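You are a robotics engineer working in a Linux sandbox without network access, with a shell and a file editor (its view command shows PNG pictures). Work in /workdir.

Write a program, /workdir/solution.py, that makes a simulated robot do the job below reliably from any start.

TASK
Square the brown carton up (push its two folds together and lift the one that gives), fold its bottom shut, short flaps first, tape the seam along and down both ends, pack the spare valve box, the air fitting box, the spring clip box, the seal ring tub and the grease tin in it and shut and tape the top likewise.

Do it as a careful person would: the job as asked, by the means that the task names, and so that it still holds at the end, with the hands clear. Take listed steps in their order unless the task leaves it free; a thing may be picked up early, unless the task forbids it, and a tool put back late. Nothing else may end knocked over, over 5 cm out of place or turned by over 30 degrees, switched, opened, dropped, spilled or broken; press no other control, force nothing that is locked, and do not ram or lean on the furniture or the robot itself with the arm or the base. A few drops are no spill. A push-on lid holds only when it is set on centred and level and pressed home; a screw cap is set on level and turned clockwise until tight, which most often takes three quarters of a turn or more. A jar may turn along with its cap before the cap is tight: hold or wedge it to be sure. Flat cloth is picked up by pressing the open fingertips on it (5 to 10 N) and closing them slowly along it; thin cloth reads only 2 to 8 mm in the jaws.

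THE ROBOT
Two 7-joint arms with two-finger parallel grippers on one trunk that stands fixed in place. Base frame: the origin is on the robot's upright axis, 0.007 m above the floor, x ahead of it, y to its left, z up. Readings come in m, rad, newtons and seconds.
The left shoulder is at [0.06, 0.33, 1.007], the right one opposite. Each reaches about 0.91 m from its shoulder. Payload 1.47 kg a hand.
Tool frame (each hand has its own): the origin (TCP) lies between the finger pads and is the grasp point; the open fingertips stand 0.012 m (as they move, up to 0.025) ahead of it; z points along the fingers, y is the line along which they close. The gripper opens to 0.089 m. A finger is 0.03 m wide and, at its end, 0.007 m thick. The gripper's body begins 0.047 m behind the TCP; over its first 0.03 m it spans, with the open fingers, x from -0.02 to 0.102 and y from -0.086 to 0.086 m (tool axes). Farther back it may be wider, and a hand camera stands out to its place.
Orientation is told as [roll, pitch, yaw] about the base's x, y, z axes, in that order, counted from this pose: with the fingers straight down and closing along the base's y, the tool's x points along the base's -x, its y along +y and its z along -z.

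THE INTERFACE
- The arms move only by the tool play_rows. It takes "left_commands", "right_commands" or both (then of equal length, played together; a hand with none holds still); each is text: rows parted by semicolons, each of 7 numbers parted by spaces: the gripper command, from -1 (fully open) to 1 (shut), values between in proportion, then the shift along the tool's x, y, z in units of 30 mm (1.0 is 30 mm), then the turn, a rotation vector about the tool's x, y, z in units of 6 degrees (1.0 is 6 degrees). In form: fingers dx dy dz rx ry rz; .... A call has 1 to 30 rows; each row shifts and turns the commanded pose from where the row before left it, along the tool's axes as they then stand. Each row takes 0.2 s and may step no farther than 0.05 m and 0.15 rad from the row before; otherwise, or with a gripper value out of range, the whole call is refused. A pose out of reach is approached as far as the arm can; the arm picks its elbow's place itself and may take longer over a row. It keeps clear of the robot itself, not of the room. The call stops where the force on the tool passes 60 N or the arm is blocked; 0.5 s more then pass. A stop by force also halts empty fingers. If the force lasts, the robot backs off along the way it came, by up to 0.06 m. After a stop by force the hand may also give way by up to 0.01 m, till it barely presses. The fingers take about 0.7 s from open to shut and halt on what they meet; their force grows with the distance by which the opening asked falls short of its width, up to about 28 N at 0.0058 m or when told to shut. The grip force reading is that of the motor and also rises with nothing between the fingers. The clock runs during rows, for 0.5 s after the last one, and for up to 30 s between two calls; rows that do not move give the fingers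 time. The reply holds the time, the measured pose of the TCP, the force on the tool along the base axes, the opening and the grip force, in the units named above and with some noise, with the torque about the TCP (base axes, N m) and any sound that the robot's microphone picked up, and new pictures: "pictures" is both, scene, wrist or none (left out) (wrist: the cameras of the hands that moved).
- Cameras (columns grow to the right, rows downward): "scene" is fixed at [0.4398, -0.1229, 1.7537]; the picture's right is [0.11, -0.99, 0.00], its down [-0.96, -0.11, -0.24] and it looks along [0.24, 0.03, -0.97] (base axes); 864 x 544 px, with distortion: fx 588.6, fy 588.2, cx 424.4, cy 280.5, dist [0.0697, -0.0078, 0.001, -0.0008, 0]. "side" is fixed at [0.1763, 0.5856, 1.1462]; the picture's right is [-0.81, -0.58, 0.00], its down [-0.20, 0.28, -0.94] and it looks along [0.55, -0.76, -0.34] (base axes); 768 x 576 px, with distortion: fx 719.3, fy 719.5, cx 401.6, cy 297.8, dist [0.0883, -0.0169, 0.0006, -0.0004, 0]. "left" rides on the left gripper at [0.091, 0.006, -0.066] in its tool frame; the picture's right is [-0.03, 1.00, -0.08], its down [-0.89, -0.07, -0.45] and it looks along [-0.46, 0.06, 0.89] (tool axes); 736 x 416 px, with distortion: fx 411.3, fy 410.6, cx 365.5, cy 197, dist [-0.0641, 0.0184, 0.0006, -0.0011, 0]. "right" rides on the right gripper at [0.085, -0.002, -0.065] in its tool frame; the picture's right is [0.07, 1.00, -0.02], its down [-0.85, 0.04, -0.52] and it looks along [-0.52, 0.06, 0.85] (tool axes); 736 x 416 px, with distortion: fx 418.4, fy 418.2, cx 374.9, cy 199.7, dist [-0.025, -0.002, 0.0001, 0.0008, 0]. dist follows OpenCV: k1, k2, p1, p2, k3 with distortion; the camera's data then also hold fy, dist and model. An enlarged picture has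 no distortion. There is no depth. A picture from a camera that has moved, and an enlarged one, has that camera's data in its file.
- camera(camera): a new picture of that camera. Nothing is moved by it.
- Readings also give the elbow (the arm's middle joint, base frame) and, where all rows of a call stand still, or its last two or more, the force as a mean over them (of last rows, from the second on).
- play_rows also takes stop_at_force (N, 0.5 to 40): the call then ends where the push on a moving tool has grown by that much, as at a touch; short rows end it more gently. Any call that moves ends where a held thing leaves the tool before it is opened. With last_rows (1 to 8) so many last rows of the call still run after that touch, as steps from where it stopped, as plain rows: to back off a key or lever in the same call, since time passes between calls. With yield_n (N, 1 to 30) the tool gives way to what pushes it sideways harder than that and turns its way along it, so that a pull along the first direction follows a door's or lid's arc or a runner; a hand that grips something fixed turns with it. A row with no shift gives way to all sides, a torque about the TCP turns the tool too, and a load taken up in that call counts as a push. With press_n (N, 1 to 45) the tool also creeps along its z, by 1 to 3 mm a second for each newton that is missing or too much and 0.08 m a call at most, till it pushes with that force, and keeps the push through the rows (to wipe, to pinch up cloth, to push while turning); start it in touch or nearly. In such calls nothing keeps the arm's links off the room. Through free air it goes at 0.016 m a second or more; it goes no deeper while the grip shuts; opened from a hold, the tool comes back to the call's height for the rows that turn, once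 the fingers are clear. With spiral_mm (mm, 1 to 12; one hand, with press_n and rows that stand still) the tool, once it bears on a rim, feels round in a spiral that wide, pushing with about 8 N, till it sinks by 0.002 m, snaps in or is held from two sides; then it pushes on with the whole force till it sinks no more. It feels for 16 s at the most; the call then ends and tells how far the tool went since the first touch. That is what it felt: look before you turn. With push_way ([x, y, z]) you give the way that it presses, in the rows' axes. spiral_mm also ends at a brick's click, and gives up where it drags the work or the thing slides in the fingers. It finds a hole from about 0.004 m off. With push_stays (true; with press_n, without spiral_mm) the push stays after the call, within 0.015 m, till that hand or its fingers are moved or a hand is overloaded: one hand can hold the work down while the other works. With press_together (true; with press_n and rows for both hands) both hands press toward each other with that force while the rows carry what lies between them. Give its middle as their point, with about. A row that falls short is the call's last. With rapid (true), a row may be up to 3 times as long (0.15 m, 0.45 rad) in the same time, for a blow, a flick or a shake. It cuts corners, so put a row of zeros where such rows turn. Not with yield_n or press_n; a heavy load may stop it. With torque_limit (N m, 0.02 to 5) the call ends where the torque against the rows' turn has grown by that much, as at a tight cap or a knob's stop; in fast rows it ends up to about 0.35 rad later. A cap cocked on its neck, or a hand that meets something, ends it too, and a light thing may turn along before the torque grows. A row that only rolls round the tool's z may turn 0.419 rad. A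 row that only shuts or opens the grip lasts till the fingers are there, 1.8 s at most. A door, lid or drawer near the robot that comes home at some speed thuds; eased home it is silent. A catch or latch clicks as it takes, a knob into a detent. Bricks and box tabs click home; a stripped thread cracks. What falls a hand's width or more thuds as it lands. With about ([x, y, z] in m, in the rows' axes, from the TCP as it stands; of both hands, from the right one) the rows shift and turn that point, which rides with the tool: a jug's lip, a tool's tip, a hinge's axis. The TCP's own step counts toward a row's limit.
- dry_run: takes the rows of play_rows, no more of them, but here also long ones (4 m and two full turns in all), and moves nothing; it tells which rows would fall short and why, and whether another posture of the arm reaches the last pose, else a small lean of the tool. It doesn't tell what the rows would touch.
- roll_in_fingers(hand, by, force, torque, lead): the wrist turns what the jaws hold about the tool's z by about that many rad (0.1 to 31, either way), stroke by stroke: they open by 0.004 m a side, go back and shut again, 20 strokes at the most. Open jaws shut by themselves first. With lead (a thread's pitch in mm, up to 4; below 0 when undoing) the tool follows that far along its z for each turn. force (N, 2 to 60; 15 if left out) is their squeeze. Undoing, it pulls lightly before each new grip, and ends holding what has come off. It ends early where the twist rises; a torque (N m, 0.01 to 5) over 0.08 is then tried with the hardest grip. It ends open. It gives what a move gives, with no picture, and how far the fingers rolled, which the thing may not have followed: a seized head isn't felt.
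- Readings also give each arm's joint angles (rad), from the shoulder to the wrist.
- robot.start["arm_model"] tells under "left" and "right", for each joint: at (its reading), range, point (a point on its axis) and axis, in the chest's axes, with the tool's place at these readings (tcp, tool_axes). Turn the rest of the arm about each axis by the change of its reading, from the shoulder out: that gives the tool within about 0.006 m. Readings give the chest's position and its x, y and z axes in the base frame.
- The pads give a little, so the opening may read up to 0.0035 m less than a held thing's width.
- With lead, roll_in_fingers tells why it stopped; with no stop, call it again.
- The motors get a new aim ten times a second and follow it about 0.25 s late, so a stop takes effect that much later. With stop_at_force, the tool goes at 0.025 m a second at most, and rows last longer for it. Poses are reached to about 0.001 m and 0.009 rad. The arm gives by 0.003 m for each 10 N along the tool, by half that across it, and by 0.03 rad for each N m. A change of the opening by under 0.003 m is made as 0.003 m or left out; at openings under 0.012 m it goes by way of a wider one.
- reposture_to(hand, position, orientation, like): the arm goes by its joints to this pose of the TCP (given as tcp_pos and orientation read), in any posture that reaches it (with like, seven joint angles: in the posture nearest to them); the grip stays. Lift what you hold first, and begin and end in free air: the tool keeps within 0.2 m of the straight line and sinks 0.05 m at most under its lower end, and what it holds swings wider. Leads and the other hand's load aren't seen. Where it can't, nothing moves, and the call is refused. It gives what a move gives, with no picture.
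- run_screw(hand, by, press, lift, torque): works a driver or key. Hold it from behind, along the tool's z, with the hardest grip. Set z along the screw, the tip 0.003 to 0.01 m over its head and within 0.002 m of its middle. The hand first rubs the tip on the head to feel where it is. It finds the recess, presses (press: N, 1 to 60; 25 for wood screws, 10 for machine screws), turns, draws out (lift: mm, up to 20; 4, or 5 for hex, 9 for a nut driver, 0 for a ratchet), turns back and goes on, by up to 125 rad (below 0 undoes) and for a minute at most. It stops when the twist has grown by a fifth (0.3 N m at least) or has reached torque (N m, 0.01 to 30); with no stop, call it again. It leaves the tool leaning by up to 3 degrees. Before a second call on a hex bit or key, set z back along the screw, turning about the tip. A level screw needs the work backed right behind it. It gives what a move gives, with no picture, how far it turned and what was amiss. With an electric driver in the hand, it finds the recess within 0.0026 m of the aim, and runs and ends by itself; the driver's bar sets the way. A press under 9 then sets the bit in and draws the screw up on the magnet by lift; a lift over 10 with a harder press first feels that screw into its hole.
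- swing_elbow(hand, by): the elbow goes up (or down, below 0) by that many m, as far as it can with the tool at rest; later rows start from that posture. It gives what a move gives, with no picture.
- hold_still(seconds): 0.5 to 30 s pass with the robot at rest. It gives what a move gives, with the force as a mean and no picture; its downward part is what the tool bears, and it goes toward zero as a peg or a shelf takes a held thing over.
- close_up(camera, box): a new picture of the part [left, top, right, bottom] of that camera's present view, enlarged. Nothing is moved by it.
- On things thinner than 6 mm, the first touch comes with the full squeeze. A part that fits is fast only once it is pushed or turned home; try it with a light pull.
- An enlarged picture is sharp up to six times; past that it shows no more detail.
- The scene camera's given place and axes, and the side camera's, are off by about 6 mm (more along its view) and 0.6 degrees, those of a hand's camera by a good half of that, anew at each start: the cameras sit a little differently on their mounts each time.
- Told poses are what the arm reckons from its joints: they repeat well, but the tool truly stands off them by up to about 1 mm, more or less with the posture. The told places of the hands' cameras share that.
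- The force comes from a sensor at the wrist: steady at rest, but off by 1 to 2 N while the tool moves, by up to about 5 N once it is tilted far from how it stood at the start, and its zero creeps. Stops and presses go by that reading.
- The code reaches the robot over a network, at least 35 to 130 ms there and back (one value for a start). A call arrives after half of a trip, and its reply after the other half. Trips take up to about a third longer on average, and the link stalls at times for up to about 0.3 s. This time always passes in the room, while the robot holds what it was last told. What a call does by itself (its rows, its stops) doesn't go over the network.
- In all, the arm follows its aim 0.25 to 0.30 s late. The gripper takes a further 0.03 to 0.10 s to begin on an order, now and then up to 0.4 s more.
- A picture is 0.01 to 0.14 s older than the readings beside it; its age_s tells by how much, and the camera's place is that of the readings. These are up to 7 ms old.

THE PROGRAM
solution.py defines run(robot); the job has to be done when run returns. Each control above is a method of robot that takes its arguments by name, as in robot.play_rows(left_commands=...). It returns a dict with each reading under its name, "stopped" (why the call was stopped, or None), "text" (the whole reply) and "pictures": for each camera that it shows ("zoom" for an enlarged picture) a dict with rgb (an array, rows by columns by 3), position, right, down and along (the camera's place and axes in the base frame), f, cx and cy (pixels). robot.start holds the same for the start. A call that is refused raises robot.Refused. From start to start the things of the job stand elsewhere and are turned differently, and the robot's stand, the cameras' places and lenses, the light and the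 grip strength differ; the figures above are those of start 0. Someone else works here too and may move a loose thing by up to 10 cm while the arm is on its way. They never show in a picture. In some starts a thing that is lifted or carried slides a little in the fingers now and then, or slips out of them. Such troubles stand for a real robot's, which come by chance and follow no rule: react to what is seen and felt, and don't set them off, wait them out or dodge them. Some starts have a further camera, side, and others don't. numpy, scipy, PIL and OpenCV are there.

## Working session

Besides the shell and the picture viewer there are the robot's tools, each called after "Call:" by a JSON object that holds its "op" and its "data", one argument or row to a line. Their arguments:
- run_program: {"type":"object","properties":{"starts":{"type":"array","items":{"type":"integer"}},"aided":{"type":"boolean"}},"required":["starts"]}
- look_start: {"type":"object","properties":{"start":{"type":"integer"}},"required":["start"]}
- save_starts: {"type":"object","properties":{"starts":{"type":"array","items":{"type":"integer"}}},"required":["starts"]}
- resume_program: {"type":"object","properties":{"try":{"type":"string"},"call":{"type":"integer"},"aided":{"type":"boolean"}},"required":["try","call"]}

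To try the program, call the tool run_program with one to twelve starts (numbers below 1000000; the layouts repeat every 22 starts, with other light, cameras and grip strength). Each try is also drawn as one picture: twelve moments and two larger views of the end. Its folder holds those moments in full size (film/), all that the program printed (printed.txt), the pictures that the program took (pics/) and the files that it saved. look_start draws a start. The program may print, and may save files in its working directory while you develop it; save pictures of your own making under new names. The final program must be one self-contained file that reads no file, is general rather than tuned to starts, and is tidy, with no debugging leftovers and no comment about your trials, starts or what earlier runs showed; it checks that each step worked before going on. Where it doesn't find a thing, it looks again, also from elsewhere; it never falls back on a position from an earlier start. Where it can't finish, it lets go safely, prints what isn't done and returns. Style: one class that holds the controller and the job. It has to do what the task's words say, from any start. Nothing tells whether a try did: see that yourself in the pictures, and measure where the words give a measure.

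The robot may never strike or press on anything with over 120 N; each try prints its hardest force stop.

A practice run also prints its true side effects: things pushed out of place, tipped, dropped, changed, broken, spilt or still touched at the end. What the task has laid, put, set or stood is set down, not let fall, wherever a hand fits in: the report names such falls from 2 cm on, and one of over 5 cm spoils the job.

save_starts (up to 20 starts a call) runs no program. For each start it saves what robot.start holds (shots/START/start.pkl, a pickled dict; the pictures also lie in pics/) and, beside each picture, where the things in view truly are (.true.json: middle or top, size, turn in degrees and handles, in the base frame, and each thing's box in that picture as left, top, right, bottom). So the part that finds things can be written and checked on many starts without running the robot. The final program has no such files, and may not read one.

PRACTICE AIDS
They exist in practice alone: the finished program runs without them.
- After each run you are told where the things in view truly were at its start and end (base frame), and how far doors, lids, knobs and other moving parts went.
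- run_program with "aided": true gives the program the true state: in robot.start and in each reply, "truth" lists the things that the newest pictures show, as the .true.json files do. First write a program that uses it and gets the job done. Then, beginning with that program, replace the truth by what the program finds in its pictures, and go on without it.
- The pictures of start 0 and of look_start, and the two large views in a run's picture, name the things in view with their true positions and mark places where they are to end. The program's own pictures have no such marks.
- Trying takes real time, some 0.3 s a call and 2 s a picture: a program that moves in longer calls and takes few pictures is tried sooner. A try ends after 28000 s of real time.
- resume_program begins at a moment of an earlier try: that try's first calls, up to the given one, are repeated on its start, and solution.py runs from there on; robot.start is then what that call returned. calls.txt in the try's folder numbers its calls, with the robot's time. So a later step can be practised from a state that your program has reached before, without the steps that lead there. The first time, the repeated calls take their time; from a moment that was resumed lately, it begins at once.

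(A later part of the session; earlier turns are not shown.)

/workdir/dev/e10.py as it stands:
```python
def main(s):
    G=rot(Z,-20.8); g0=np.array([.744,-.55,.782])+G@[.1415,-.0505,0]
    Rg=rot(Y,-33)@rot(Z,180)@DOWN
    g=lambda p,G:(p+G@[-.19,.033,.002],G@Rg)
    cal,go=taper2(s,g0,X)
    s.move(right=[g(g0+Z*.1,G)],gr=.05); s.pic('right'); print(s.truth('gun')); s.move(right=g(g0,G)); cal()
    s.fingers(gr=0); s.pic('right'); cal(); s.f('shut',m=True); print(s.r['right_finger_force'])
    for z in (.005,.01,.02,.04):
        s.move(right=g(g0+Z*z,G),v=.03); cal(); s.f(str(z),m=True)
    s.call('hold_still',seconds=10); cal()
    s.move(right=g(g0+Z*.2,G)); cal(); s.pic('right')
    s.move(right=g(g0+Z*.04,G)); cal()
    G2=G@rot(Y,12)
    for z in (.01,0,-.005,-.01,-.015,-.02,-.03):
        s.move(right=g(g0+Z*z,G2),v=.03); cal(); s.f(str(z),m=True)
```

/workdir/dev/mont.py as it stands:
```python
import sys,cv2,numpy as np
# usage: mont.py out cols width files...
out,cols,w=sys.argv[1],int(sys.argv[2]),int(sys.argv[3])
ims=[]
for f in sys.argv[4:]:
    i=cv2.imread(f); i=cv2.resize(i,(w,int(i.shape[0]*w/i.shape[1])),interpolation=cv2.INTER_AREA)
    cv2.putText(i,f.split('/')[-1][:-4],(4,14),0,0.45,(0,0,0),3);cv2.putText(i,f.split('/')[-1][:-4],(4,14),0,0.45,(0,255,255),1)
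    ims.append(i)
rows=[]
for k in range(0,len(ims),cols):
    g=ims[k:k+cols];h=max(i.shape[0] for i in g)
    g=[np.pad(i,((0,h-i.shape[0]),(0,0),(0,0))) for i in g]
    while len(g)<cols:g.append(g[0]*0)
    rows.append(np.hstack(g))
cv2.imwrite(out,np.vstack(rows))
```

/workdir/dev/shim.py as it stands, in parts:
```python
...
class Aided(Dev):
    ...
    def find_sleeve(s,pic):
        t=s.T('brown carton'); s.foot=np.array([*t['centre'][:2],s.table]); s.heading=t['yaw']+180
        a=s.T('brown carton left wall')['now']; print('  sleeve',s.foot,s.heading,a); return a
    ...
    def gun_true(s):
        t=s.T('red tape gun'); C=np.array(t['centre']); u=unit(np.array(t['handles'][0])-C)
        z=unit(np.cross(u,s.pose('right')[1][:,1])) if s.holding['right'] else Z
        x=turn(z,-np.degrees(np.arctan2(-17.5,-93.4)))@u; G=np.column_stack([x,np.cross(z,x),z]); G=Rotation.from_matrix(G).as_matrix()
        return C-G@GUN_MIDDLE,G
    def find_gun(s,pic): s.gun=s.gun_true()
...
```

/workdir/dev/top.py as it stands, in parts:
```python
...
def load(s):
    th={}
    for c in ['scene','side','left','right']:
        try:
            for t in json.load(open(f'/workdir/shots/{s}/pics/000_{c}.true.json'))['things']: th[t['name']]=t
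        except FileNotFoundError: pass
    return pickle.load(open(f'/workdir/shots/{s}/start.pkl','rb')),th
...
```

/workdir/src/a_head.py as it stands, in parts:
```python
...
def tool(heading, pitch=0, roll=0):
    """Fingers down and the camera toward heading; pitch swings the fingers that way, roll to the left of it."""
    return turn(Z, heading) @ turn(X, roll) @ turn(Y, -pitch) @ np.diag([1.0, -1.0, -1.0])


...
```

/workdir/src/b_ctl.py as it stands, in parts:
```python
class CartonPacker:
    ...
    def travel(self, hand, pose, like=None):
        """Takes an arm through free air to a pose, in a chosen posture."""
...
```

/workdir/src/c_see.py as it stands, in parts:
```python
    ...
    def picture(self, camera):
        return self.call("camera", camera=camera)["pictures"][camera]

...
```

```bash
cd /workdir && cat dev/shim.py dev/build.py dev/mock2.py dev/last.sh dev/util.py; cat dev/cap.py
```

```text
import sys, pickle, base64, traceback
np.set_printoptions(precision=4,suppress=True,linewidth=200)
J=lambda v,k=1:'['+' '.join('%.*f'%(k,x) for x in v)+']'
class Dev(CartonPacker):
    n=0; seen={}
    def call(s,control,**k):
        r=super().call(control,**k); s.n+=1
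        f=sys._getframe(1); names=[]
        while f and f.f_code.co_name!='run':
            if f.f_code.co_name not in ('move','move_pairs','shift','reposture','picture','<lambda>'): names.append('%s:%d'%(f.f_code.co_name,f.f_lineno))
            f=f.f_back
        s.where='<'.join(names[:3])
        for t in r.get('truth',[]): s.seen[t['name']]=t
        hands=[h for h in HANDS if h+'_commands' in k or k.get('hand')==h]
        notes=' | '.join(l for l in r['text'].split('\n') if l and not l.startswith(('left_','right_','chest','clock')) and 'joints allow' not in l and 'as was asked' not in l)
        print(s.n+BASE,'%.0f'%s.now['clock'],s.where,*['%s p%s F%s o%.0f q%s'%(h[0],J(s.pose(h)[0]*1e3,0),J(s.force(h)),s.now[h+'_opening']*1e3,J(s.now[h+'_joint angles'])) for h in hands],notes[:140] if control!='camera' else '',file=TRACE)
        if control=='camera':
            p=dict(r['pictures'][k['camera']]); p['rgb']=cv2.imencode('.png',p['rgb'])[1]
            pickle.dump(dict(pic=p,cam=k['camera'],where=s.where,truth=r.get('truth'),state=s.dump(),pose={h:s.pose(h) for h in HANDS}),open('p%04d.pkl'%(s.n+BASE),'wb'))
        return r
    def dump(s): return {k:v for k,v in s.__dict__.items() if k not in ('robot','now','n')}
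    def state(s):
        return {t['name'].replace('brown carton ','').replace(' flap','').replace(' bottom','B').replace(' top','T'):t['now'] for t in s.now.get('truth',[]) if abs(t.get('now',0))>1}
class Aided(Dev):
    def T(s,name): return s.seen[name]
    def find_edges(s,pictures):
        if hasattr(CartonPacker,'find_edges'): return CartonPacker.find_edges(s,pictures)
        s.edges=[(level(3),.487),(level(-87),-.43)]
    def survey(s,pictures):
        s.find_items(pictures,list(ITEMS)); s.find_sleeve(None); s.find_gun(None); s.gun_home=s.gun
    def find_items(s,pictures,names):
        for n in names:
            t=s.T(n); s.items[n]=dict(foot=np.array([*t['centre'][:2],s.table]),heading=t['yaw'],size=tuple(t['size']),round=ITEMS[n]['round'])
    def find_sleeve(s,pic):
        t=s.T('brown carton'); s.foot=np.array([*t['centre'][:2],s.table]); s.heading=t['yaw']+180
        a=s.T('brown carton left wall')['now']; print('  sleeve',s.foot,s.heading,a); return a
    def find_carton(s,pic,shut):
        t=s.T('brown carton inside'); f=np.array([*t['top'][:2],s.table]); h=t['yaw']%180
        print('  carton off',J((f-s.foot)*1e3),'%.1f'%(h-s.heading),s.state()); s.foot,s.heading=f,h
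    def gun_true(s):
        t=s.T('red tape gun'); C=np.array(t['centre']); u=unit(np.array(t['handles'][0])-C)
        z=unit(np.cross(u,s.pose('right')[1][:,1])) if s.holding['right'] else Z
        x=turn(z,-np.degrees(np.arctan2(-17.5,-93.4)))@u; G=np.column_stack([x,np.cross(z,x),z]); G=Rotation.from_matrix(G).as_matrix()
        return C-G@GUN_MIDDLE,G
    def find_gun(s,pic): s.gun=s.gun_true()
    def note_gun_in_hand(s): s.picture('right')
    def measure_gun_in_hand(s):
        s.picture('right'); r,G=s.gun_true(); p,R=s.pose('right'); s.gun_in_hand=G.T@(p-r),G.T@R
        print('  in hand',J(s.gun_in_hand[0]*1e3),J(Rotation.from_matrix(G.T@R@tool(0).T).as_rotvec(degrees=True)))
def run(robot):
    global TRACE
    sys.stdout=open('log.txt','w',buffering=1); TRACE=open('trace.txt','w',buffering=1)
    C=Aided if AIDED else Dev
    if STATE:
        s=C.__new__(C); s.robot=robot; s.now=robot.start; s.__dict__.update(pickle.loads(base64.b64decode(STATE)))
    else: s=C(robot)
    try:
        for i,(name,step) in enumerate(s.steps()):
            if i<FIRST: continue
            pickle.dump((s.n+BASE,s.dump()),open('s%02d.pkl'%i,'wb'))
            if i>LAST: break
            print('STEP',i,name,'call',s.n+BASE,'t %.0f'%s.now.get('clock',0)); step()
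            if i==0: print('  table %.4f'%s.table,s.spot,[(J(n,2),round(d,3)) for n,d in s.edges])
        print('END',s.n+BASE,s.state())
    except Exception as e:
        print('FAIL',s.n+BASE,repr(e)[:300],[ '%s:%d'%(f.name,f.lineno) for f in traceback.extract_tb(e.__traceback__)][1:7])
        for c in ('scene','side'):
            try: s.picture(c); print(s.state())
            except Exception: pass
"""build.py final | build.py aided|dev [last] [run first]"""
import sys,pickle,base64,glob
src=''.join(open(f).read() for f in sorted(glob.glob('/workdir/src/[a-d]_*.py')))
a=sys.argv[1:]
if a[0]=='final': out=src+open('/workdir/src/e_run.py').read()
else:
    last=int(a[1]) if len(a)>1 else 99; first=0; st=''; base=0
    if len(a)>2:
        first=int(a[3]); d=glob.glob('/workdir/runs/%s*'%a[2])[0]
        base,state=pickle.load(open('%s/s%02d.pkl'%(d,first),'rb')); st=base64.b64encode(pickle.dumps(state)).decode(); print('resume',d,base)
    out=src+open('/workdir/dev/shim.py').read()+'AIDED=%r;FIRST=%d;LAST=%d;BASE=%d;STATE=%r\n'%(a[0]=='aided',first,last,base,st)
open('/workdir/solution.py','w').write(out); compile(out,'s','exec')
"""kinematic dry run of the whole job on saved layouts: mock2.py starts..."""
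import sys,time,glob,os,traceback; sys.path.insert(0,'/workdir/dev')
from mock import Mock,load,np
from cap import balls,gap
exec(''.join(open(f).read() for f in sorted(glob.glob('/workdir/src/[a-d]_*.py'))))
# front edge x at y=0, slope deg, left edge y at x=.6
E={0:(.495,2,.47),1:(.52,5,.47),2:(.485,-4,.40),3:(.49,0,.42),4:(.495,0,.44),5:(.545,-2,.42),6:(.485,3,.45),7:(.48,5,.36),8:(.475,3,.5),9:(.51,-4,.38),10:(.50,7,.45),11:(.495,-5,.30),12:(.48,5,.46),13:(.485,-6,.35),14:(.465,-6,.37),15:(.51,6,.5),16:(.495,-4,.48),17:(.53,4,.49),18:(.48,1,.44),19:(.525,3,.45),20:(.485,7,.48),21:(.48,4,.44)}
class M(Mock):
    worst=(9,); marg=(9,)
    def check(s):
        w='<'.join('%s:%d'%(f.name,f.lineno) for f in traceback.extract_stack()[::-1] if f.name not in('check','play_rows','reposture_to','call','move','shift','move_pairs','reposture','travel'))[:50]
        s.worst=min(s.worst,(round(gap(balls('left',s.q['left']),balls('right',s.q['right'])),3),w)); s.marg=min(s.marg,*[(round(s.A[h].margin(s.q[h]),2),h,w) for h in s.q])
    def play_rows(s,**k):
        r=super().play_rows(**k); s.check()
        if 'reach' in r['text']: print('   ',r['text'])
        return r
    def reposture_to(s,**k): r=super().reposture_to(**k); s.t+=3; s.check(); return r
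class P(CartonPacker):
    def picture(s,c): return None
    def find_edges(s,p): x,a,y=E[N%22]; s.edges=[(level(a),x*cos(a)),(level(a-90),level(a-90)@[.6,y,0])]
    def survey(s,p):
        s.table=TH['grease tin']['foot_top_z'][0]
        for n in ITEMS: t=TH[n]; s.items[n]=dict(foot=np.array([*t['centre'][:2],s.table]),heading=t['yaw'],size=tuple(t['size']),round=ITEMS[n]['round'])
        t=TH['brown carton']; s.foot=np.array([*t['centre'][:2],s.table]); s.heading=t['yaw']+180; s.angle=2
        x,y,a={1:(.87,-.55,20),8:(.78,-.53,60),11:(.69,-.72,60),17:(.86,-.5,70),15:(.83,-.53,-20),13:(.7,-.71,-30),2:(.72,-.66,-35),10:(.86,-.5,25)}.get(N%22,(.78,-.57,-20))
        G=turn(Z,a); s.gun=s.gun_home=np.array([x,y,s.table+.054])-G@GUN_HUB,G
    def find_items(s,p,n): pass
    def find_sleeve(s,p): return s.angle
    def find_carton(s,*a,**k): pass
    def look_at_sleeve(s): s.overlook_carton(); return s.angle
    def look_at_carton(s,*a,**k): s.overlook_carton()
    def look_at_gun(s): s.rest('right')
    def gun_is_still_there(s): return True
    def look_for_items(s,*a): s.rest('left')
    def look_closely(s,name,pose): s.travel("left", shifted(pose, 0.03 * Z - 0.075 * pose[1][:, 2])); return True
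    def find_gun(s,p): pass
    def note_gun_in_hand(s): pass
    def measure_gun_in_hand(s): s.gun_in_hand=np.array([-.193,.033,-.001]),tool(0,46); return True
    def has_hold(s,h): return True
    def slide_flat_carton(s): super().slide_flat_carton(); s.foot=s.spot; s.heading=90
    def open_sleeve(s): super().open_sleeve(); s.angle=29
    def set_creases(s): super().set_creases(); s.angle=85
    def pull(s,n,p,pt): print('   pull',n,p,s.items[n]['foot'],pt); super().pull(n,p,pt); s.items[n]['foot']=pt
    def park(s,n,p,pi): s.parks+=1; super().park(n,p,pi)
    def pull_gun(s): print('   pull gun'); super().pull_gun(); s.gun=s.gun[0]-.08*level(s.bearing('right',s.gun[0]+s.gun[1]@GUN_HUB)),s.gun[1]
    def shift(s,h,*a,**k):
        if 'stop_at_force' in k: super().shift(h,a[0]*.45); return True
        return super().shift(h,*a,**k)
    def bear_on_wall(s,end,h,sl): s.move(right=s.roller_at(end*.126,h,sl)); return end*.126
    def force(s,h): s.k+=1; return level(s.heading)*s.k*(3 if h=='left' else -3)
    def pose(s,h):
        p,R=super().pose(h); return (p+Z*.02*(sys._getframe(1).f_code.co_name=='fold_shut'),R)
    def roll(s,*w): super().roll(*w); s.sounds=['snap','rip']; return 9
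for N in map(int,sys.argv[2:]):
    m=M(N); TH=load(N)[1]; s=P(m); s.k=0; s.parks=0; t0=time.time()
    try:
        for name,step in s.steps()[:int(sys.argv[1])]: step()
        print(N,'ok',end=' ')
    except RuntimeError as e: print(N,'FAIL',name,e,['%s:%d'%(f.name,f.lineno) for f in traceback.extract_tb(e.__traceback__)][1:5])
    print('t %.0f cpu %.0f parks'%(m.t,time.time()-t0),s.parks,s.spot,*m.worst,*m.marg)
#!/bin/bash
# usage: last.sh cols width N  (montage of last N pictures)
cd /workdir; d=$(ls -d runs/* | sort -V | tail -1); echo $(date +%d-%H:%M) $d $(tail -1 $d/calls.txt); cat $d/log.txt; rm -f v/a.png; python3 dev/mont.py 2>/dev/null v/a.png ${1:-3} ${2:-500} $(ls $d/pics/*.png | sort -V | tail -${3:-3})
import sys,json,glob,pickle; sys.path.insert(0,'/workdir/dev')
from base import *
from top import load
def lp(f):
    f=f.replace('.png','').replace('.json','')
    p={k:(np.array(v) if isinstance(v,list) else v) for k,v in json.load(open(f+'.json')).items()}
    p['rgb']=cv2.imread(f+'.png')[:,:,::-1].copy(); return p
def sample(pic,P):
    uv=project(pic,P).astype(np.float32); return cv2.remap(pic['rgb'],uv[...,0],uv[...,1],cv2.INTER_CUBIC)
def plane(pic,o,ex,ey,xr,yr,res,grid=.01):
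    xs=np.arange(xr[0],xr[1],res); ys=np.arange(yr[1],yr[0],-res)
    im=sample(pic,np.asarray(o)+xs[None,:,None]*ex+ys[:,None,None]*ey)
    if grid:
        for x in np.arange(np.ceil(xr[0]/grid),xr[1]/grid)*grid:
            for y in np.arange(np.ceil(yr[0]/grid),yr[1]/grid)*grid:
                big=abs(round(x/grid))%5==0 and abs(round(y/grid))%5==0
                c=(int(round((x-xr[0])/res)),int(round((yr[1]-y)/res)))
                cv2.circle(im,c,2 if big else 1,(0,0,255) if big else (0,255,255),-1)
                if big: cv2.putText(im,'%d,%d'%(round(x*1e3),round(y*1e3)),c,0,.4,(0,0,255),1)
    return im
def save(f,im): cv2.imwrite(f,im[:,:,::-1] if im.ndim==3 else im)
from post import *
exec(open('/workdir/dev/lib.py').read().split('AM=')[0])
def balls(h,q,gunp=None):
    p,R,P,A=ARM[h].fk(q)
    e1=P[1]+A[2]*((P[3]-P[1])@A[2]); e2=P[4]+A[4]*((P[3]-P[4])@A[4]); w=P[6]+A[6]*((P[5]-P[6])@A[6])
    T=lambda x,y,z:p+R@[x,y,z]
    seg=[(P[1],e1,.065),(e1,P[3],.075),(P[3],e2,.065),(e2,P[4],.055),(P[4],w,.055),(w,P[6],.045),(P[6],T(0,0,-.09),.05),(T(0,0,-.05),T(0,0,.01),.018),(T(0,-.04,-.05),T(0,.04,-.05),.02),(T(.05,0,-.11),T(.09,0,-.083),.025)]
    if gunp is not None:
        c,G=gunp; seg+=[(c+G@[-.17,.033,0],c+G@[-.28,.033,0],.02),(c+G@[-.102,.06,0],c+G@[-.102,.06,0],.06),(c,c+G@[-.06,.02,0],.03)]
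    return np.array([[*(a+(b-a)*k),r] for a,b,r in seg for k in np.linspace(0,1,int(np.linalg.norm(b-a)/.03)+2)])
def gap(a,b): return (np.linalg.norm(a[:,None,:3]-b[None,:,:3],axis=2)-a[:,None,3]-b[None,:,3]).min()
```

```bash
cd /workdir && python3 dev/mont.py v/a.png 2 760 start0/pics/000_scene.png start0/pics/000_side.png && python3 dev/build.py aided 4 && cat dev/mock.py
```

```text
"""kinematic stand-in: python3 dev/mock.py [start] runs solution.py"""
import sys; sys.path.insert(0,'/workdir/dev')
from util import *
class Mock:
    class Refused(Exception): pass
    def __init__(s,n,q=None):
        st,th=load(n); s.st=st; s.th=list(th.values())
        s.A={h:Arm(st,h) for h in ('left','right')}
        s.q=q or {h:np.array(st[h+'_joint angles']) for h in s.A}; s.o={h:.0888 for h in s.A}; s.t=0
        s.start=s.reply(); s.start['pictures']=st['pictures']; s.start['arm_model']=st['arm_model']; s.n=0
    def reply(s,text=''):
        r={'clock':s.t,'stopped':None,'text':text,'truth':s.th,'chest axes':s.st['chest axes'],'chest position':s.st['chest position'],'pictures':dict(s.st['pictures'],zoom=s.st['pictures']['scene'])}
        for h in s.A:
            p,R,pts,_=s.A[h].fk(s.q[h])
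            r.update({h+'_tcp_pos':p.tolist(),h+'_orientation':Rot.from_matrix(R@DOWN).as_euler('xyz'),h+'_wrist_force':[0,0,0],h+'_mean force':[0,0,0],h+'_moment':[0,0,0],h+'_opening':s.o[h],h+'_finger_force':0,h+'_joint angles':s.q[h].round(2).tolist(),h+'_elbow':pts[3]})
        return r
    def play_rows(s,left_commands=None,right_commands=None,**k):
        text=''
        for h,c in (('left',left_commands),('right',right_commands)):
            if not c: continue
            p,R=s.A[h].fk(s.q[h])[:2]
            for i,row in enumerate(c.split(';')):
                v=np.array(row.split(),float); assert np.linalg.norm(v[1:4])*.03<=.05 and np.linalg.norm(v[4:])*np.radians(6)<=.15
                p=p+R@v[1:4]*.03; R=R@Rot.from_rotvec(v[4:]*np.radians(6)).as_matrix(); s.o[h]=(1-v[0])*.0444
                q,e=s.A[h].ik(p,R,s.q[h])
                if e>.002: text='%s hand out of reach row %d err %.3f q %s'%(h,i,e,q.round(2)); break
                if np.abs(q-s.q[h]).max()>.5: print('   !jump',h,i,s.q[h].round(2),q.round(2))
                s.q[h]=q
        s.t+=.2*(i+1)+.5
        return s.reply(text)
    def reposture_to(s,hand,position,orientation,like=None):
        R=Rot.from_euler('xyz',orientation).as_matrix()@DOWN
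        q,e=s.A[hand].ik(np.array(position),R,s.q[hand] if like is None else like,200)
        if e>.002: raise s.Refused('no ik %s'%q)
        s.q[hand]=q; return s.reply()
    def camera(s,**k): return s.reply()
    close_up=hold_still=swing_elbow=camera
if __name__=='__main__':
    ns={}; exec(open('/workdir/solution.py').read(),ns); ns['logto']=lambda:None
    ns['run'](Mock(int(sys.argv[1]) if len(sys.argv)>1 else 0))
```

View /workdir/v/a.png

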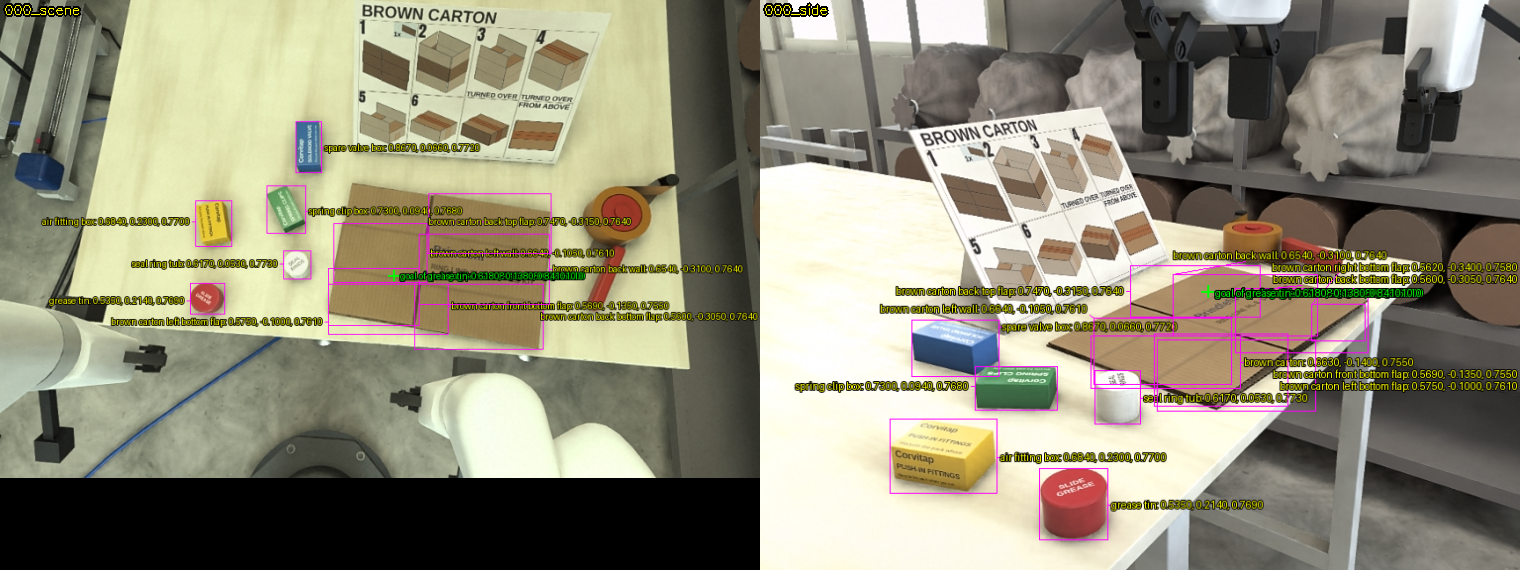

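Call:
{"op": "run_program", "data": {
  "starts": [0],
  "aided": true
}}

```text
start 0: the program ran to its end; ended at 7 s after 6 calls; force stops 0; side effects: none; picture: runs/033_start0/film.png
truly, at the start (base frame, m): brown carton middle [0.663, -0.14, 0.755], turned -93.0 degrees; spare valve box middle [0.867, 0.066, 0.772], turned 9.0 degrees; brown carton inside top [0.618, -0.138, 0.841], turned -93.0 degrees; air fitting box middle [0.684, 0.23, 0.77], turned -161.0 degrees; spring clip box middle [0.73, 0.094, 0.768], turned 33.0 degrees; seal ring tub middle [0.617, 0.053, 0.773], turned -44.0 degrees; grease tin middle [0.535, 0.214, 0.769], turned -116.0 degrees; brown carton back bottom flap middle [0.56, -0.305, 0.764], turned to 0.0 degrees (shut 90.0, open 0.0); brown carton front bottom flap middle [0.569, -0.135, 0.755], turned to 0.0 degrees (shut 90.0, open 0.0); brown carton right bottom flap middle [0.562, -0.34, 0.758], turned to -0.0 degrees (shut 90.0, open 0.0); brown carton left bottom flap middle [0.575, -0.1, 0.761], turned to 0.0 degrees (shut 90.0, open 0.0); brown carton back wall middle [0.654, -0.31, 0.764], turned to 178.0 degrees (shut 90.0, open 0.0); brown carton left wall middle [0.664, -0.105, 0.761], turned to 2.0 degrees (shut 90.0, open 0.0); brown carton back top flap middle [0.747, -0.315, 0.764], turned to 0.0 degrees (shut 90.0, open 0.0)
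truly, at the end (base frame, m): brown carton middle [0.663, -0.14, 0.755], turned -93.0 degrees; spare valve box middle [0.867, 0.066, 0.772], turned 9.0 degrees; brown carton inside top [0.618, -0.138, 0.841], turned -93.0 degrees; air fitting box middle [0.684, 0.23, 0.77], turned -161.0 degrees; spring clip box middle [0.73, 0.094, 0.768], turned 33.0 degrees; seal ring tub middle [0.617, 0.053, 0.773], turned -44.0 degrees; grease tin middle [0.535, 0.214, 0.769], turned -116.0 degrees
truly, parts that move: brown carton back bottom flap turns from 90 (shut) to 0 (open) degrees: 0 at the start, 0 to 0 on the way, 0 at the end; brown carton front bottom flap turns from 90 (shut) to 0 (open) degrees: 0 at the start, 0 to 0 on the way, 0 at the end; brown carton right bottom flap turns from 90 (shut) to 0 (open) degrees: -0 at the start, -0 to -0 on the way, -0 at the end; brown carton left bottom flap turns from 90 (shut) to 0 (open) degrees: 0 at the start, 0 to 0 on the way, 0 at the end; brown carton back wall turns from 90 (shut) to 0 (open) degrees: 178 at the start, 178 to 178 on the way, 178 at the end; brown carton left wall turns from 90 (shut) to 0 (open) degrees: 2 at the start, 2 to 2 on the way, 2 at the end; brown carton back top flap turns from 90 (shut) to 0 (open) degrees: 0 at the start, 0 to 0 on the way, 0 at the end
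```

```bash
cd /workdir && dev/last.sh 2 736 4; cat runs/033*/trace.txt
```

```text
04-13:42 runs/033_start0 6 7.3 s camera
STEP 0 find the things call 0 t 0
  sleeve [ 0.663 -0.14   0.76 ] 87.0 2.0
FAIL 4 KeyError('red tape gun') ['get_bearings:409', 'survey:1061', 'find_gun:1076', 'gun_true:1072', 'T:1056']
{}
{}
1 4 travel:326<rest:345<get_bearings:406 l p[570 240 1220] F[-0.4 -0.4 -0.3] o89 q[0.2 -0.3 -0.0 1.9 -0.2 0.9 0.3] 
2 7 travel:326<rest:345<get_bearings:406 r p[570 -501 1220] F[0.6 -0.6 -1.4] o89 q[-0.4 -0.2 -0.0 1.8 0.3 1.0 -0.5] 
3 7 get_bearings:407 
4 7 get_bearings:407 
5 7  
6 7  
```

View /workdir/v/a.png

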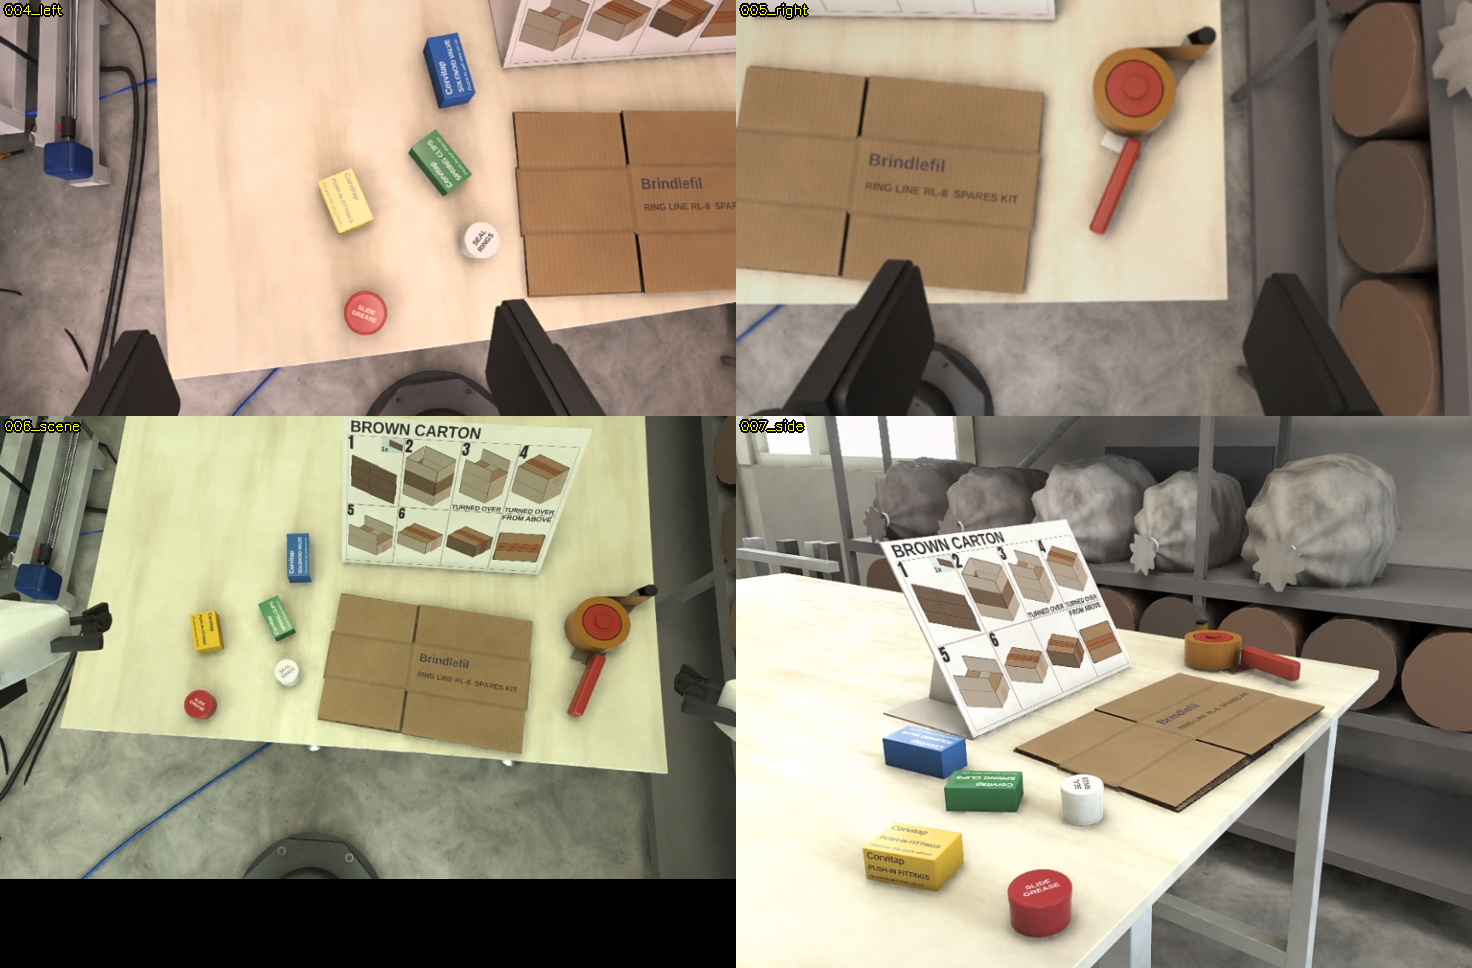

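```bash
cd /workdir && python3 -c "
import pickle,glob
for f in sorted(glob.glob('runs/033*/p*.pkl')):
    d=pickle.load(open(f,'rb')); print(d['cam'],len(d['truth']),[t['name'].replace('brown carton','bc') for t in d['truth']])
print(d['truth'][0]); print({k:v for k,v in d['pic'].items() if k!='rgb'})
"; grep -n "close_up\|gun" dev/lib.py | head -20
```

```text
left 7 ['bc', 'spare valve box', 'bc inside', 'air fitting box', 'spring clip box', 'seal ring tub', 'grease tin']
right 7 ['bc', 'spare valve box', 'bc inside', 'air fitting box', 'spring clip box', 'seal ring tub', 'grease tin']
scene 7 ['bc', 'spare valve box', 'bc inside', 'air fitting box', 'spring clip box', 'seal ring tub', 'grease tin']
side 7 ['bc', 'spare valve box', 'bc inside', 'air fitting box', 'spring clip box', 'seal ring tub', 'grease tin']
{'name': 'brown carton', 'centre': [0.663, -0.14, 0.755], 'size': [0.24, 0.101, 0.004], 'yaw': -93.0, 'tilt': 0, 'foot_top_z': [0.753, 0.756]}
{'position': array([0.1763, 0.5856, 1.1462]), 'right': array([-0.8124, -0.5831,  0.    ]), 'down': array([-0.2007,  0.2796, -0.9389]), 'along': array([ 0.5475, -0.7628, -0.3442]), 'f': 719.3, 'cx': 401.6, 'cy': 297.8, 'fy': 719.5, 'dist': array([ 0.0883, -0.0169,  0.0006, -0.0004,  0.    ]), 'model': 'radial', 'age_s': 0.081}
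42:def gun(c,Gn,sag=0): return (np.array(c)+Gn@GP,Gn@rot(Y,-sag)@RG)
54:        s.move(right=gun(c+d*a+Z*z+B[1]*t,gunframe(d,al),sag),v=v)
59:def gun_true(s):
60:    t=s.truth('gun')
70:        r,G,t=gun_true(s); p,R=s.pose('right'); st['p']=G.T@(p-r); st['R']=G.T@R
73:        G=gunframe(d,al); s.move(right=(c+d*a+Z*z+B[1]*t+G@st['p'],G@st['R']),v=v,w=20)
75:        r,G,tr=gun_true(s)
```

```bash
cd /workdir && grep -n "truth\|def snap\|pictures" dev/base.py dev/lib.py dev/e10.py | head -20; sed -n 55,66p dev/lib.py; ls runs/033*/pics; python3 -c "
import json,glob
for f in sorted(glob.glob('runs/033*/pics/*.true.json')): 
    d=json.load(open(f)); print(f,[t['name'] for t in (d if isinstance(d,list) else d['things'])])"
```

```text
dev/base.py:47:        return s.call('camera',camera=c)['pictures'][c]
dev/base.py:52:        return s.call('close_up',camera=c,box=[int(max(0,uv[0]-r*W/H)),int(max(0,uv[1]-r)),int(min(W,uv[0]+r*W/H)),int(min(H,uv[1]+r))])['pictures']['zoom']
dev/base.py:61:    def truth(s,key='carton'):
dev/base.py:62:        return {t['name'].replace('brown carton ',''):t for t in s.r.get('truth',[]) if key in t['name']}
dev/base.py:64:        t=s.truth()
dev/base.py:148:    s=Base(robot); s.cams=robot.start.get('pictures') or {}
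dev/lib.py:60:    t=s.truth('gun')
dev/e10.py:6:    s.move(right=[g(g0+Z*.1,G)],gr=.05); s.pic('right'); print(s.truth('gun')); s.move(right=g(g0,G)); cal()
        p,R=s.pose('right'); G=R@(rot(Y,-sag)@RG).T; r=B@(p-G@GP-c)
        j=lambda v,k=1:' '.join('%.*f'%(k,x) for x in v)
        print(s.n,'%g %g %g'%(a*1e3,z*1e3,al),'| at',j(r*1e3,0),'| F',j(B@s.r['right_wrist_force']),'| M',j(B@s.r['right_moment'],2),'| o',j([s.r['right_opening']*1e3]),s.notes()[:100])
    return go
def gun_true(s):
    t=s.truth('gun')
    if not t: return None
    t=list(t.values())[0]; C=np.array(t['centre']); H=np.array(t['handles'][0]); p,R=s.pose('right')
    u=unit(H-C); z=unit(np.cross(-u,R@RG.T[:,1])); a=np.arctan2(-17.5,-93.4)
    x=Rot.from_rotvec(-z*a).apply(u); G=np.column_stack([x,np.cross(z,x),z])
    return C-G@[-.1415,.0505,0],G,t
def taper2(s,c,d):
000_left.json
000_left.png
000_right.json
000_right.png
000_scene.json
000_scene.png
000_side.json
000_side.png
004_left.json
004_left.png
005_right.json
005_right.png
006_scene.json
006_scene.png
007_side.json
007_side.png
```

```bash
cd /workdir && cat dev/e10.py | head -8; head -c 900 runs/032*/log.txt; echo; python3 -c "
import pickle,glob,json
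for n in (0,1,2,3):
    s=pickle.load(open('shots/%d/start.pkl'%n,'rb'))
    for f in sorted(glob.glob('shots/%d/pics/*.true.json'%n)):
        d=json.load(open(f)); L=d if isinstance(d,list) else list(d.values())[0]
        print(f[-22:],[t['name'].replace('brown carton','bc') for t in L])
"; sed -n 36,47p dev/base.py
```

```text
def main(s):
    G=rot(Z,-20.8); g0=np.array([.744,-.55,.782])+G@[.1415,-.0505,0]
    Rg=rot(Y,-33)@rot(Z,180)@DOWN
    g=lambda p,G:(p+G@[-.19,.033,.002],G@Rg)
    cal,go=taper2(s,g0,X)
    s.move(right=[g(g0+Z*.1,G)],gr=.05); s.pic('right'); print(s.truth('gun')); s.move(right=g(g0,G)); cal()
    s.fingers(gr=0); s.pic('right'); cal(); s.f('shut',m=True); print(s.r['right_finger_force'])
    for z in (.005,.01,.02,.04):
{'red tape gun': {'name': 'red tape gun', 'centre': [0.744, -0.55, 0.782], 'size': [0.307, 0.125, 0.058], 'yaw': -21.0, 'tilt': 0, 'foot_top_z': [0.753, 0.811], 'handles': [[0.651, -0.533, 0.782]]}}
in hand -190.2 32.8 1.8 -0.1 -33.0 -0.3
in hand -191.2 32.8 1.7 -0.1 -32.9 -0.4
[7] shut r F[1.1 -0.5 -1.3] M[0.00 -0.02 -0.07] e[-1.1 0.3 -0.3] 
27.6
in hand -191.7 33.2 1.9 -0.1 -33.6 -0.5
[8] 0.005 r F[1.1 0.0 -4.7] M[-0.02 0.33 -0.04] e[-0.4 -0.2 -2.0] 
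in hand -191.6 32.7 1.3 0.1 -35.5 0.2
[9] 0.01 r F[0.7 0.0 -4.9] M[-0.01 0.33 -0.03] e[-0.4 -0.1 -1.0] 
in hand -192.9 33.0 -0.0 0.1 -39.8 0.4
[10] 0.02 r F[0.8 0.0 -5.0] M[-0.05 0.28 -0.04] e[-1.3 -0.3 0.0] 
in hand -194.3 32.4 -1.6 0.3 -45.8 0.7
[11] 0.04 r F[0.4 0.3 -5.2] M[-0.03 0.32 -0.05] e[-1.2 -0.2 -0.7] 
in hand -194.3 32.4 -1.2 0.3 -45.2 0.7
in hand -193.7 32.8 -1.7 0.1 -45.7 0.2
in hand -194.3 32.8 -1.4 0.1 -45.9 0.2
in hand -19
        s.robot=robot; s.r=robot.start
        s.grip={h:(1. if s.r[h+'_finger_force']>5 else float(np.clip(1-2*s.r[h+'_opening']/0.0888,-1,1))) for h in ('left','right')}
        s.aim={h:s.pose(h) for h in ('left','right')}
        s.n=0
    def pose(s,h):
        return np.array(s.r[h+'_tcp_pos']),Rot.from_euler('xyz',s.r[h+'_orientation']).as_matrix()@DOWN
    def call(s,name,**k):
        r=getattr(s.robot,name)(**k); s.n+=1
        if 'left_tcp_pos' in r: s.r=r
        return r
    def pic(s,c):
        return s.call('camera',camera=c)['pictures'][c]Traceback (most recent call last):
  File "<string>", line 7, in <module>
    print(f[-22:],[t['name'].replace('brown carton','bc') for t in L])
                                                                   ^
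TypeError: 'float' object is not iterable
```

```bash
cd /workdir && python3 -c "
import pickle,glob,json
for n in (0,1,2):
    for f in sorted(glob.glob('shots/%d/pics/*.true.json'%n)):
        d=json.load(open(f)); L=[v for v in d.values() if isinstance(v,list)][0]
        print(f[-22:],list(d), [t['name'].replace('brown carton','bc') for t in L])
"; grep -l "tape gun" shots/*/pics/*.true.json | wc -l; grep -h "flap\|wall" runs/021*/log.txt | head -3; sed -n 60,70p dev/base.py
```

```text
ics/000_left.true.json ['time_s', 'things'] ['bc', 'spare valve box', 'bc inside', 'air fitting box', 'spring clip box', 'seal ring tub', 'grease tin', 'bc back bottom flap', 'bc front bottom flap', 'bc right bottom flap', 'bc left bottom flap', 'bc back wall', 'bc left wall', 'bc back top flap']
cs/000_right.true.json ['time_s', 'things'] ['bc', 'spare valve box', 'bc inside', 'air fitting box', 'spring clip box', 'seal ring tub', 'grease tin', 'bc back bottom flap', 'bc front bottom flap', 'bc right bottom flap', 'bc left bottom flap', 'bc back wall', 'bc left wall', 'bc back top flap']
cs/000_scene.true.json ['time_s', 'things'] ['bc', 'spare valve box', 'bc inside', 'air fitting box', 'spring clip box', 'seal ring tub', 'grease tin', 'bc back bottom flap', 'bc front bottom flap', 'bc right bottom flap', 'bc left bottom flap', 'bc back wall', 'bc left wall', 'bc back top flap']
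ics/000_side.true.json ['time_s', 'things'] ['bc', 'spare valve box', 'bc inside', 'air fitting box', 'spring clip box', 'seal ring tub', 'grease tin', 'bc back bottom flap', 'bc front bottom flap', 'bc right bottom flap', 'bc left bottom flap', 'bc back wall', 'bc left wall', 'bc back top flap']
ics/000_left.true.json ['time_s', 'things'] ['bc', 'spare valve box', 'bc inside', 'air fitting box', 'spring clip box', 'seal ring tub', 'grease tin', 'bc left bottom flap', 'bc front bottom flap', 'bc left wall', 'bc back bottom flap', 'bc right bottom flap', 'bc back wall']
cs/000_right.true.json ['time_s', 'things'] ['bc', 'spare valve box', 'bc inside', 'air fitting box', 'spring clip box', 'seal ring tub', 'grease tin', 'bc left bottom flap', 'bc front bottom flap', 'bc left wall', 'bc back bottom flap', 'bc right bottom flap', 'bc back wall']
cs/000_scene.true.json ['time_s', 'things'] ['bc', 'spare valve box', 'bc inside', 'air fitting box', 'spring clip box', 'seal ring tub', 'grease tin', 'bc left bottom flap', 'bc front bottom flap', 'bc left wall', 'bc back bottom flap', 'bc right bottom flap', 'bc back wall']
ics/000_side.true.json ['time_s', 'things'] ['bc', 'spare valve box', 'bc inside', 'air fitting box', 'spring clip box', 'seal ring tub', 'grease tin', 'bc left bottom flap', 'bc front bottom flap', 'bc left wall', 'bc back bottom flap', 'bc right bottom flap', 'bc back wall']
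ics/000_left.true.json ['time_s', 'things'] ['bc', 'spare valve box', 'bc inside', 'air fitting box', 'spring clip box', 'seal ring tub', 'grease tin', 'bc front bottom flap', 'bc left bottom flap', 'bc back bottom flap', 'bc right bottom flap', 'bc left wall', 'bc back wall', 'bc right wall']
cs/000_right.true.json ['time_s', 'things'] ['bc', 'spare valve box', 'bc inside', 'air fitting box', 'spring clip box', 'seal ring tub', 'grease tin', 'bc front bottom flap', 'bc left bottom flap', 'bc back bottom flap', 'bc right bottom flap', 'bc left wall', 'bc back wall', 'bc right wall']
cs/000_scene.true.json ['time_s', 'things'] ['bc', 'spare valve box', 'bc inside', 'air fitting box', 'spring clip box', 'seal ring tub', 'grease tin', 'bc front bottom flap', 'bc left bottom flap', 'bc back bottom flap', 'bc right bottom flap', 'bc left wall', 'bc back wall', 'bc right wall']
ics/000_side.true.json ['time_s', 'things'] ['bc', 'spare valve box', 'bc inside', 'air fitting box', 'spring clip box', 'seal ring tub', 'grease tin', 'bc front bottom flap', 'bc left bottom flap', 'bc back bottom flap', 'bc right bottom flap', 'bc left wall', 'bc back wall', 'bc right wall']
0
   T  {'brown carton': ([0.576, -0.176, 0.889], -30.0, 90), 'leftB': 102.9, 'rightB': 101.3, 'left wall': 87.7}
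   T  {'brown carton': ([0.576, -0.176, 0.889], -30.0, 90), 'rightB': 101.3, 'leftB': 102.9, 'left wall': 87.7}
   T  {'brown carton': ([0.577, -0.175, 0.889], -30.0, 90), 'frontB': 4.5, 'rightB': 101.3, 'leftB': 102.9, 'left wall': 87.7}
        return ' | '.join(l for l in s.r['text'].split('\n') if not l.startswith(('left_','right_','chest','clock')) and 'joints allow' not in l and 'as was asked' not in l)
    def truth(s,key='carton'):
        return {t['name'].replace('brown carton ',''):t for t in s.r.get('truth',[]) if key in t['name']}
    def state(s,tag=''):
        t=s.truth()
        print('   T',tag,{k.replace(' flap','').replace(' bottom','B').replace(' top','T'):(v['now'] if 'now' in v else (v.get('centre',v.get('top')),v.get('yaw'),v.get('tilt'))) for k,v in t.items() if k not in ('inside','back wall','right wall') and abs(v.get('now',9))>1})
    def move(s,left=None,right=None,v=0.15,w=35,gl=None,gr=None,**kw):
        """left/right: a pose or a list of poses (equal length if both)."""
        way={h:([q] if isinstance(q,tuple) else q) for h,q in (('left',left),('right',right)) if q is not None}
        for h,g in (('left',gl),('right',gr)):
            if g is not None: s.grip[h]=float(np.clip(1-2*g/0.0888,-1,1))
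```

```bash
cd /workdir && python3 - <<'E'
s=open('dev/shim.py').read()
s=s.replace("s.find_sleeve(None); s.find_gun(None); s.gun_home=s.gun","s.find_sleeve(None)")
s=s.replace("    def find_gun(s,pic): s.gun=s.gun_true()\n","""    def find_gun(s,pic):
        if not any('gun' in t['name'] for t in s.now['truth']): s.travel('right',(np.array([.68,-.55,s.table+.17]),tool(-10,38))); s.picture('right')
        s.gun=s.gun_true(); s.gun_home=s.gun_home or s.gun
""")
open('dev/shim.py','w').write(s)
E
python3 dev/build.py aided 4
```

```text
(no output)
```

Call:
{"op": "run_program", "data": {
  "starts": [0],
  "aided": true
}}

```text
start 0: the program ran to its end; ended at 281 s after 151 calls; force stops 0; side effects: none; picture: runs/034_start0/film.png
truly, at the start (base frame, m): brown carton middle [0.663, -0.14, 0.755], turned -93.0 degrees; spare valve box middle [0.867, 0.066, 0.772], turned 9.0 degrees; brown carton inside top [0.618, -0.138, 0.841], turned -93.0 degrees; air fitting box middle [0.684, 0.23, 0.77], turned -161.0 degrees; spring clip box middle [0.73, 0.094, 0.768], turned 33.0 degrees; seal ring tub middle [0.617, 0.053, 0.773], turned -44.0 degrees; grease tin middle [0.535, 0.214, 0.769], turned -116.0 degrees; brown carton back bottom flap middle [0.56, -0.305, 0.764], turned to 0.0 degrees (shut 90.0, open 0.0); brown carton front bottom flap middle [0.569, -0.135, 0.755], turned to 0.0 degrees (shut 90.0, open 0.0); brown carton right bottom flap middle [0.562, -0.34, 0.758], turned to -0.0 degrees (shut 90.0, open 0.0); brown carton left bottom flap middle [0.575, -0.1, 0.761], turned to 0.0 degrees (shut 90.0, open 0.0); brown carton back wall middle [0.654, -0.31, 0.764], turned to 178.0 degrees (shut 90.0, open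 0.0); brown carton left wall middle [0.664, -0.105, 0.761], turned to 2.0 degrees (shut 90.0, open 0.0); brown carton back top flap middle [0.747, -0.315, 0.764], turned to 0.0 degrees (shut 90.0, open 0.0)
truly, at the end (base frame, m): brown carton middle [0.641, 0.0, 0.755], turned -94.0 degrees; spare valve box middle [0.73, 0.335, 0.772], turned 1.0 degrees; brown carton inside top [0.597, 0.003, 0.841], turned -94.0 degrees; air fitting box middle [0.684, 0.23, 0.77], turned -161.0 degrees; spring clip box middle [0.763, 0.158, 0.768], turned -5.0 degrees; seal ring tub middle [0.79, 0.214, 0.773], turned -26.0 degrees; grease tin middle [0.535, 0.214, 0.769], turned -116.0 degrees; brown carton back bottom flap middle [0.542, -0.086, 0.901], turned to 0.2 degrees (shut 90.0, open 0.0); brown carton back wall middle [0.635, -0.092, 0.901], turned to 123.0 degrees (shut 90.0, open 0.0); brown carton back top flap middle [0.729, -0.098, 0.901], turned to 0.1 degrees (shut 90.0, open 0.0); brown carton right bottom flap middle [0.541, -0.162, 0.827], turned to -0.0 degrees (shut 90.0, open 0.0); brown carton right wall middle [0.631, -0.168, 0.827], turned to 57.0 degrees (shut 90.0, open 0.0); brown carton left bottom flap middle [0.556, 0.081, 0.829], turned to 0.1 degrees (shut 90.0, open 0.0); brown carton right top flap middle [0.72, -0.173, 0.827], turned to -0.0 degrees (shut 90.0, open 0.0); brown carton left wall middle [0.646, 0.075, 0.829], turned to 57.0 degrees (shut 90.0, open 0.0)
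truly, parts that move: brown carton back bottom flap turns from 90 (shut) to 0 (open) degrees: 0 at the start, 0 to 0.2 on the way, 0.2 at the end; brown carton front bottom flap turns from 90 (shut) to 0 (open) degrees: 0 at the start, 0 to 0 on the way, -0 at the end; brown carton right bottom flap turns from 90 (shut) to 0 (open) degrees: -0 at the start, -0 to -0 on the way, -0 at the end; brown carton left bottom flap turns from 90 (shut) to 0 (open) degrees: 0 at the start, 0 to 0.1 on the way, 0.1 at the end; brown carton back wall turns from 90 (shut) to 0 (open) degrees: 178 at the start, 46.2 to 178 on the way, 123 at the end; brown carton left wall turns from 90 (shut) to 0 (open) degrees: 2 at the start, 2 to 133.2 on the way, 57 at the end; brown carton back top flap turns from 90 (shut) to 0 (open) degrees: 0 at the start, 0 to 0.1 on the way, 0.1 at the end; brown carton left top flap turns from 90 (shut) to 0 (open) degrees: 0 at the start, 0 to 0.3 on the way, 0.3 at the end
```

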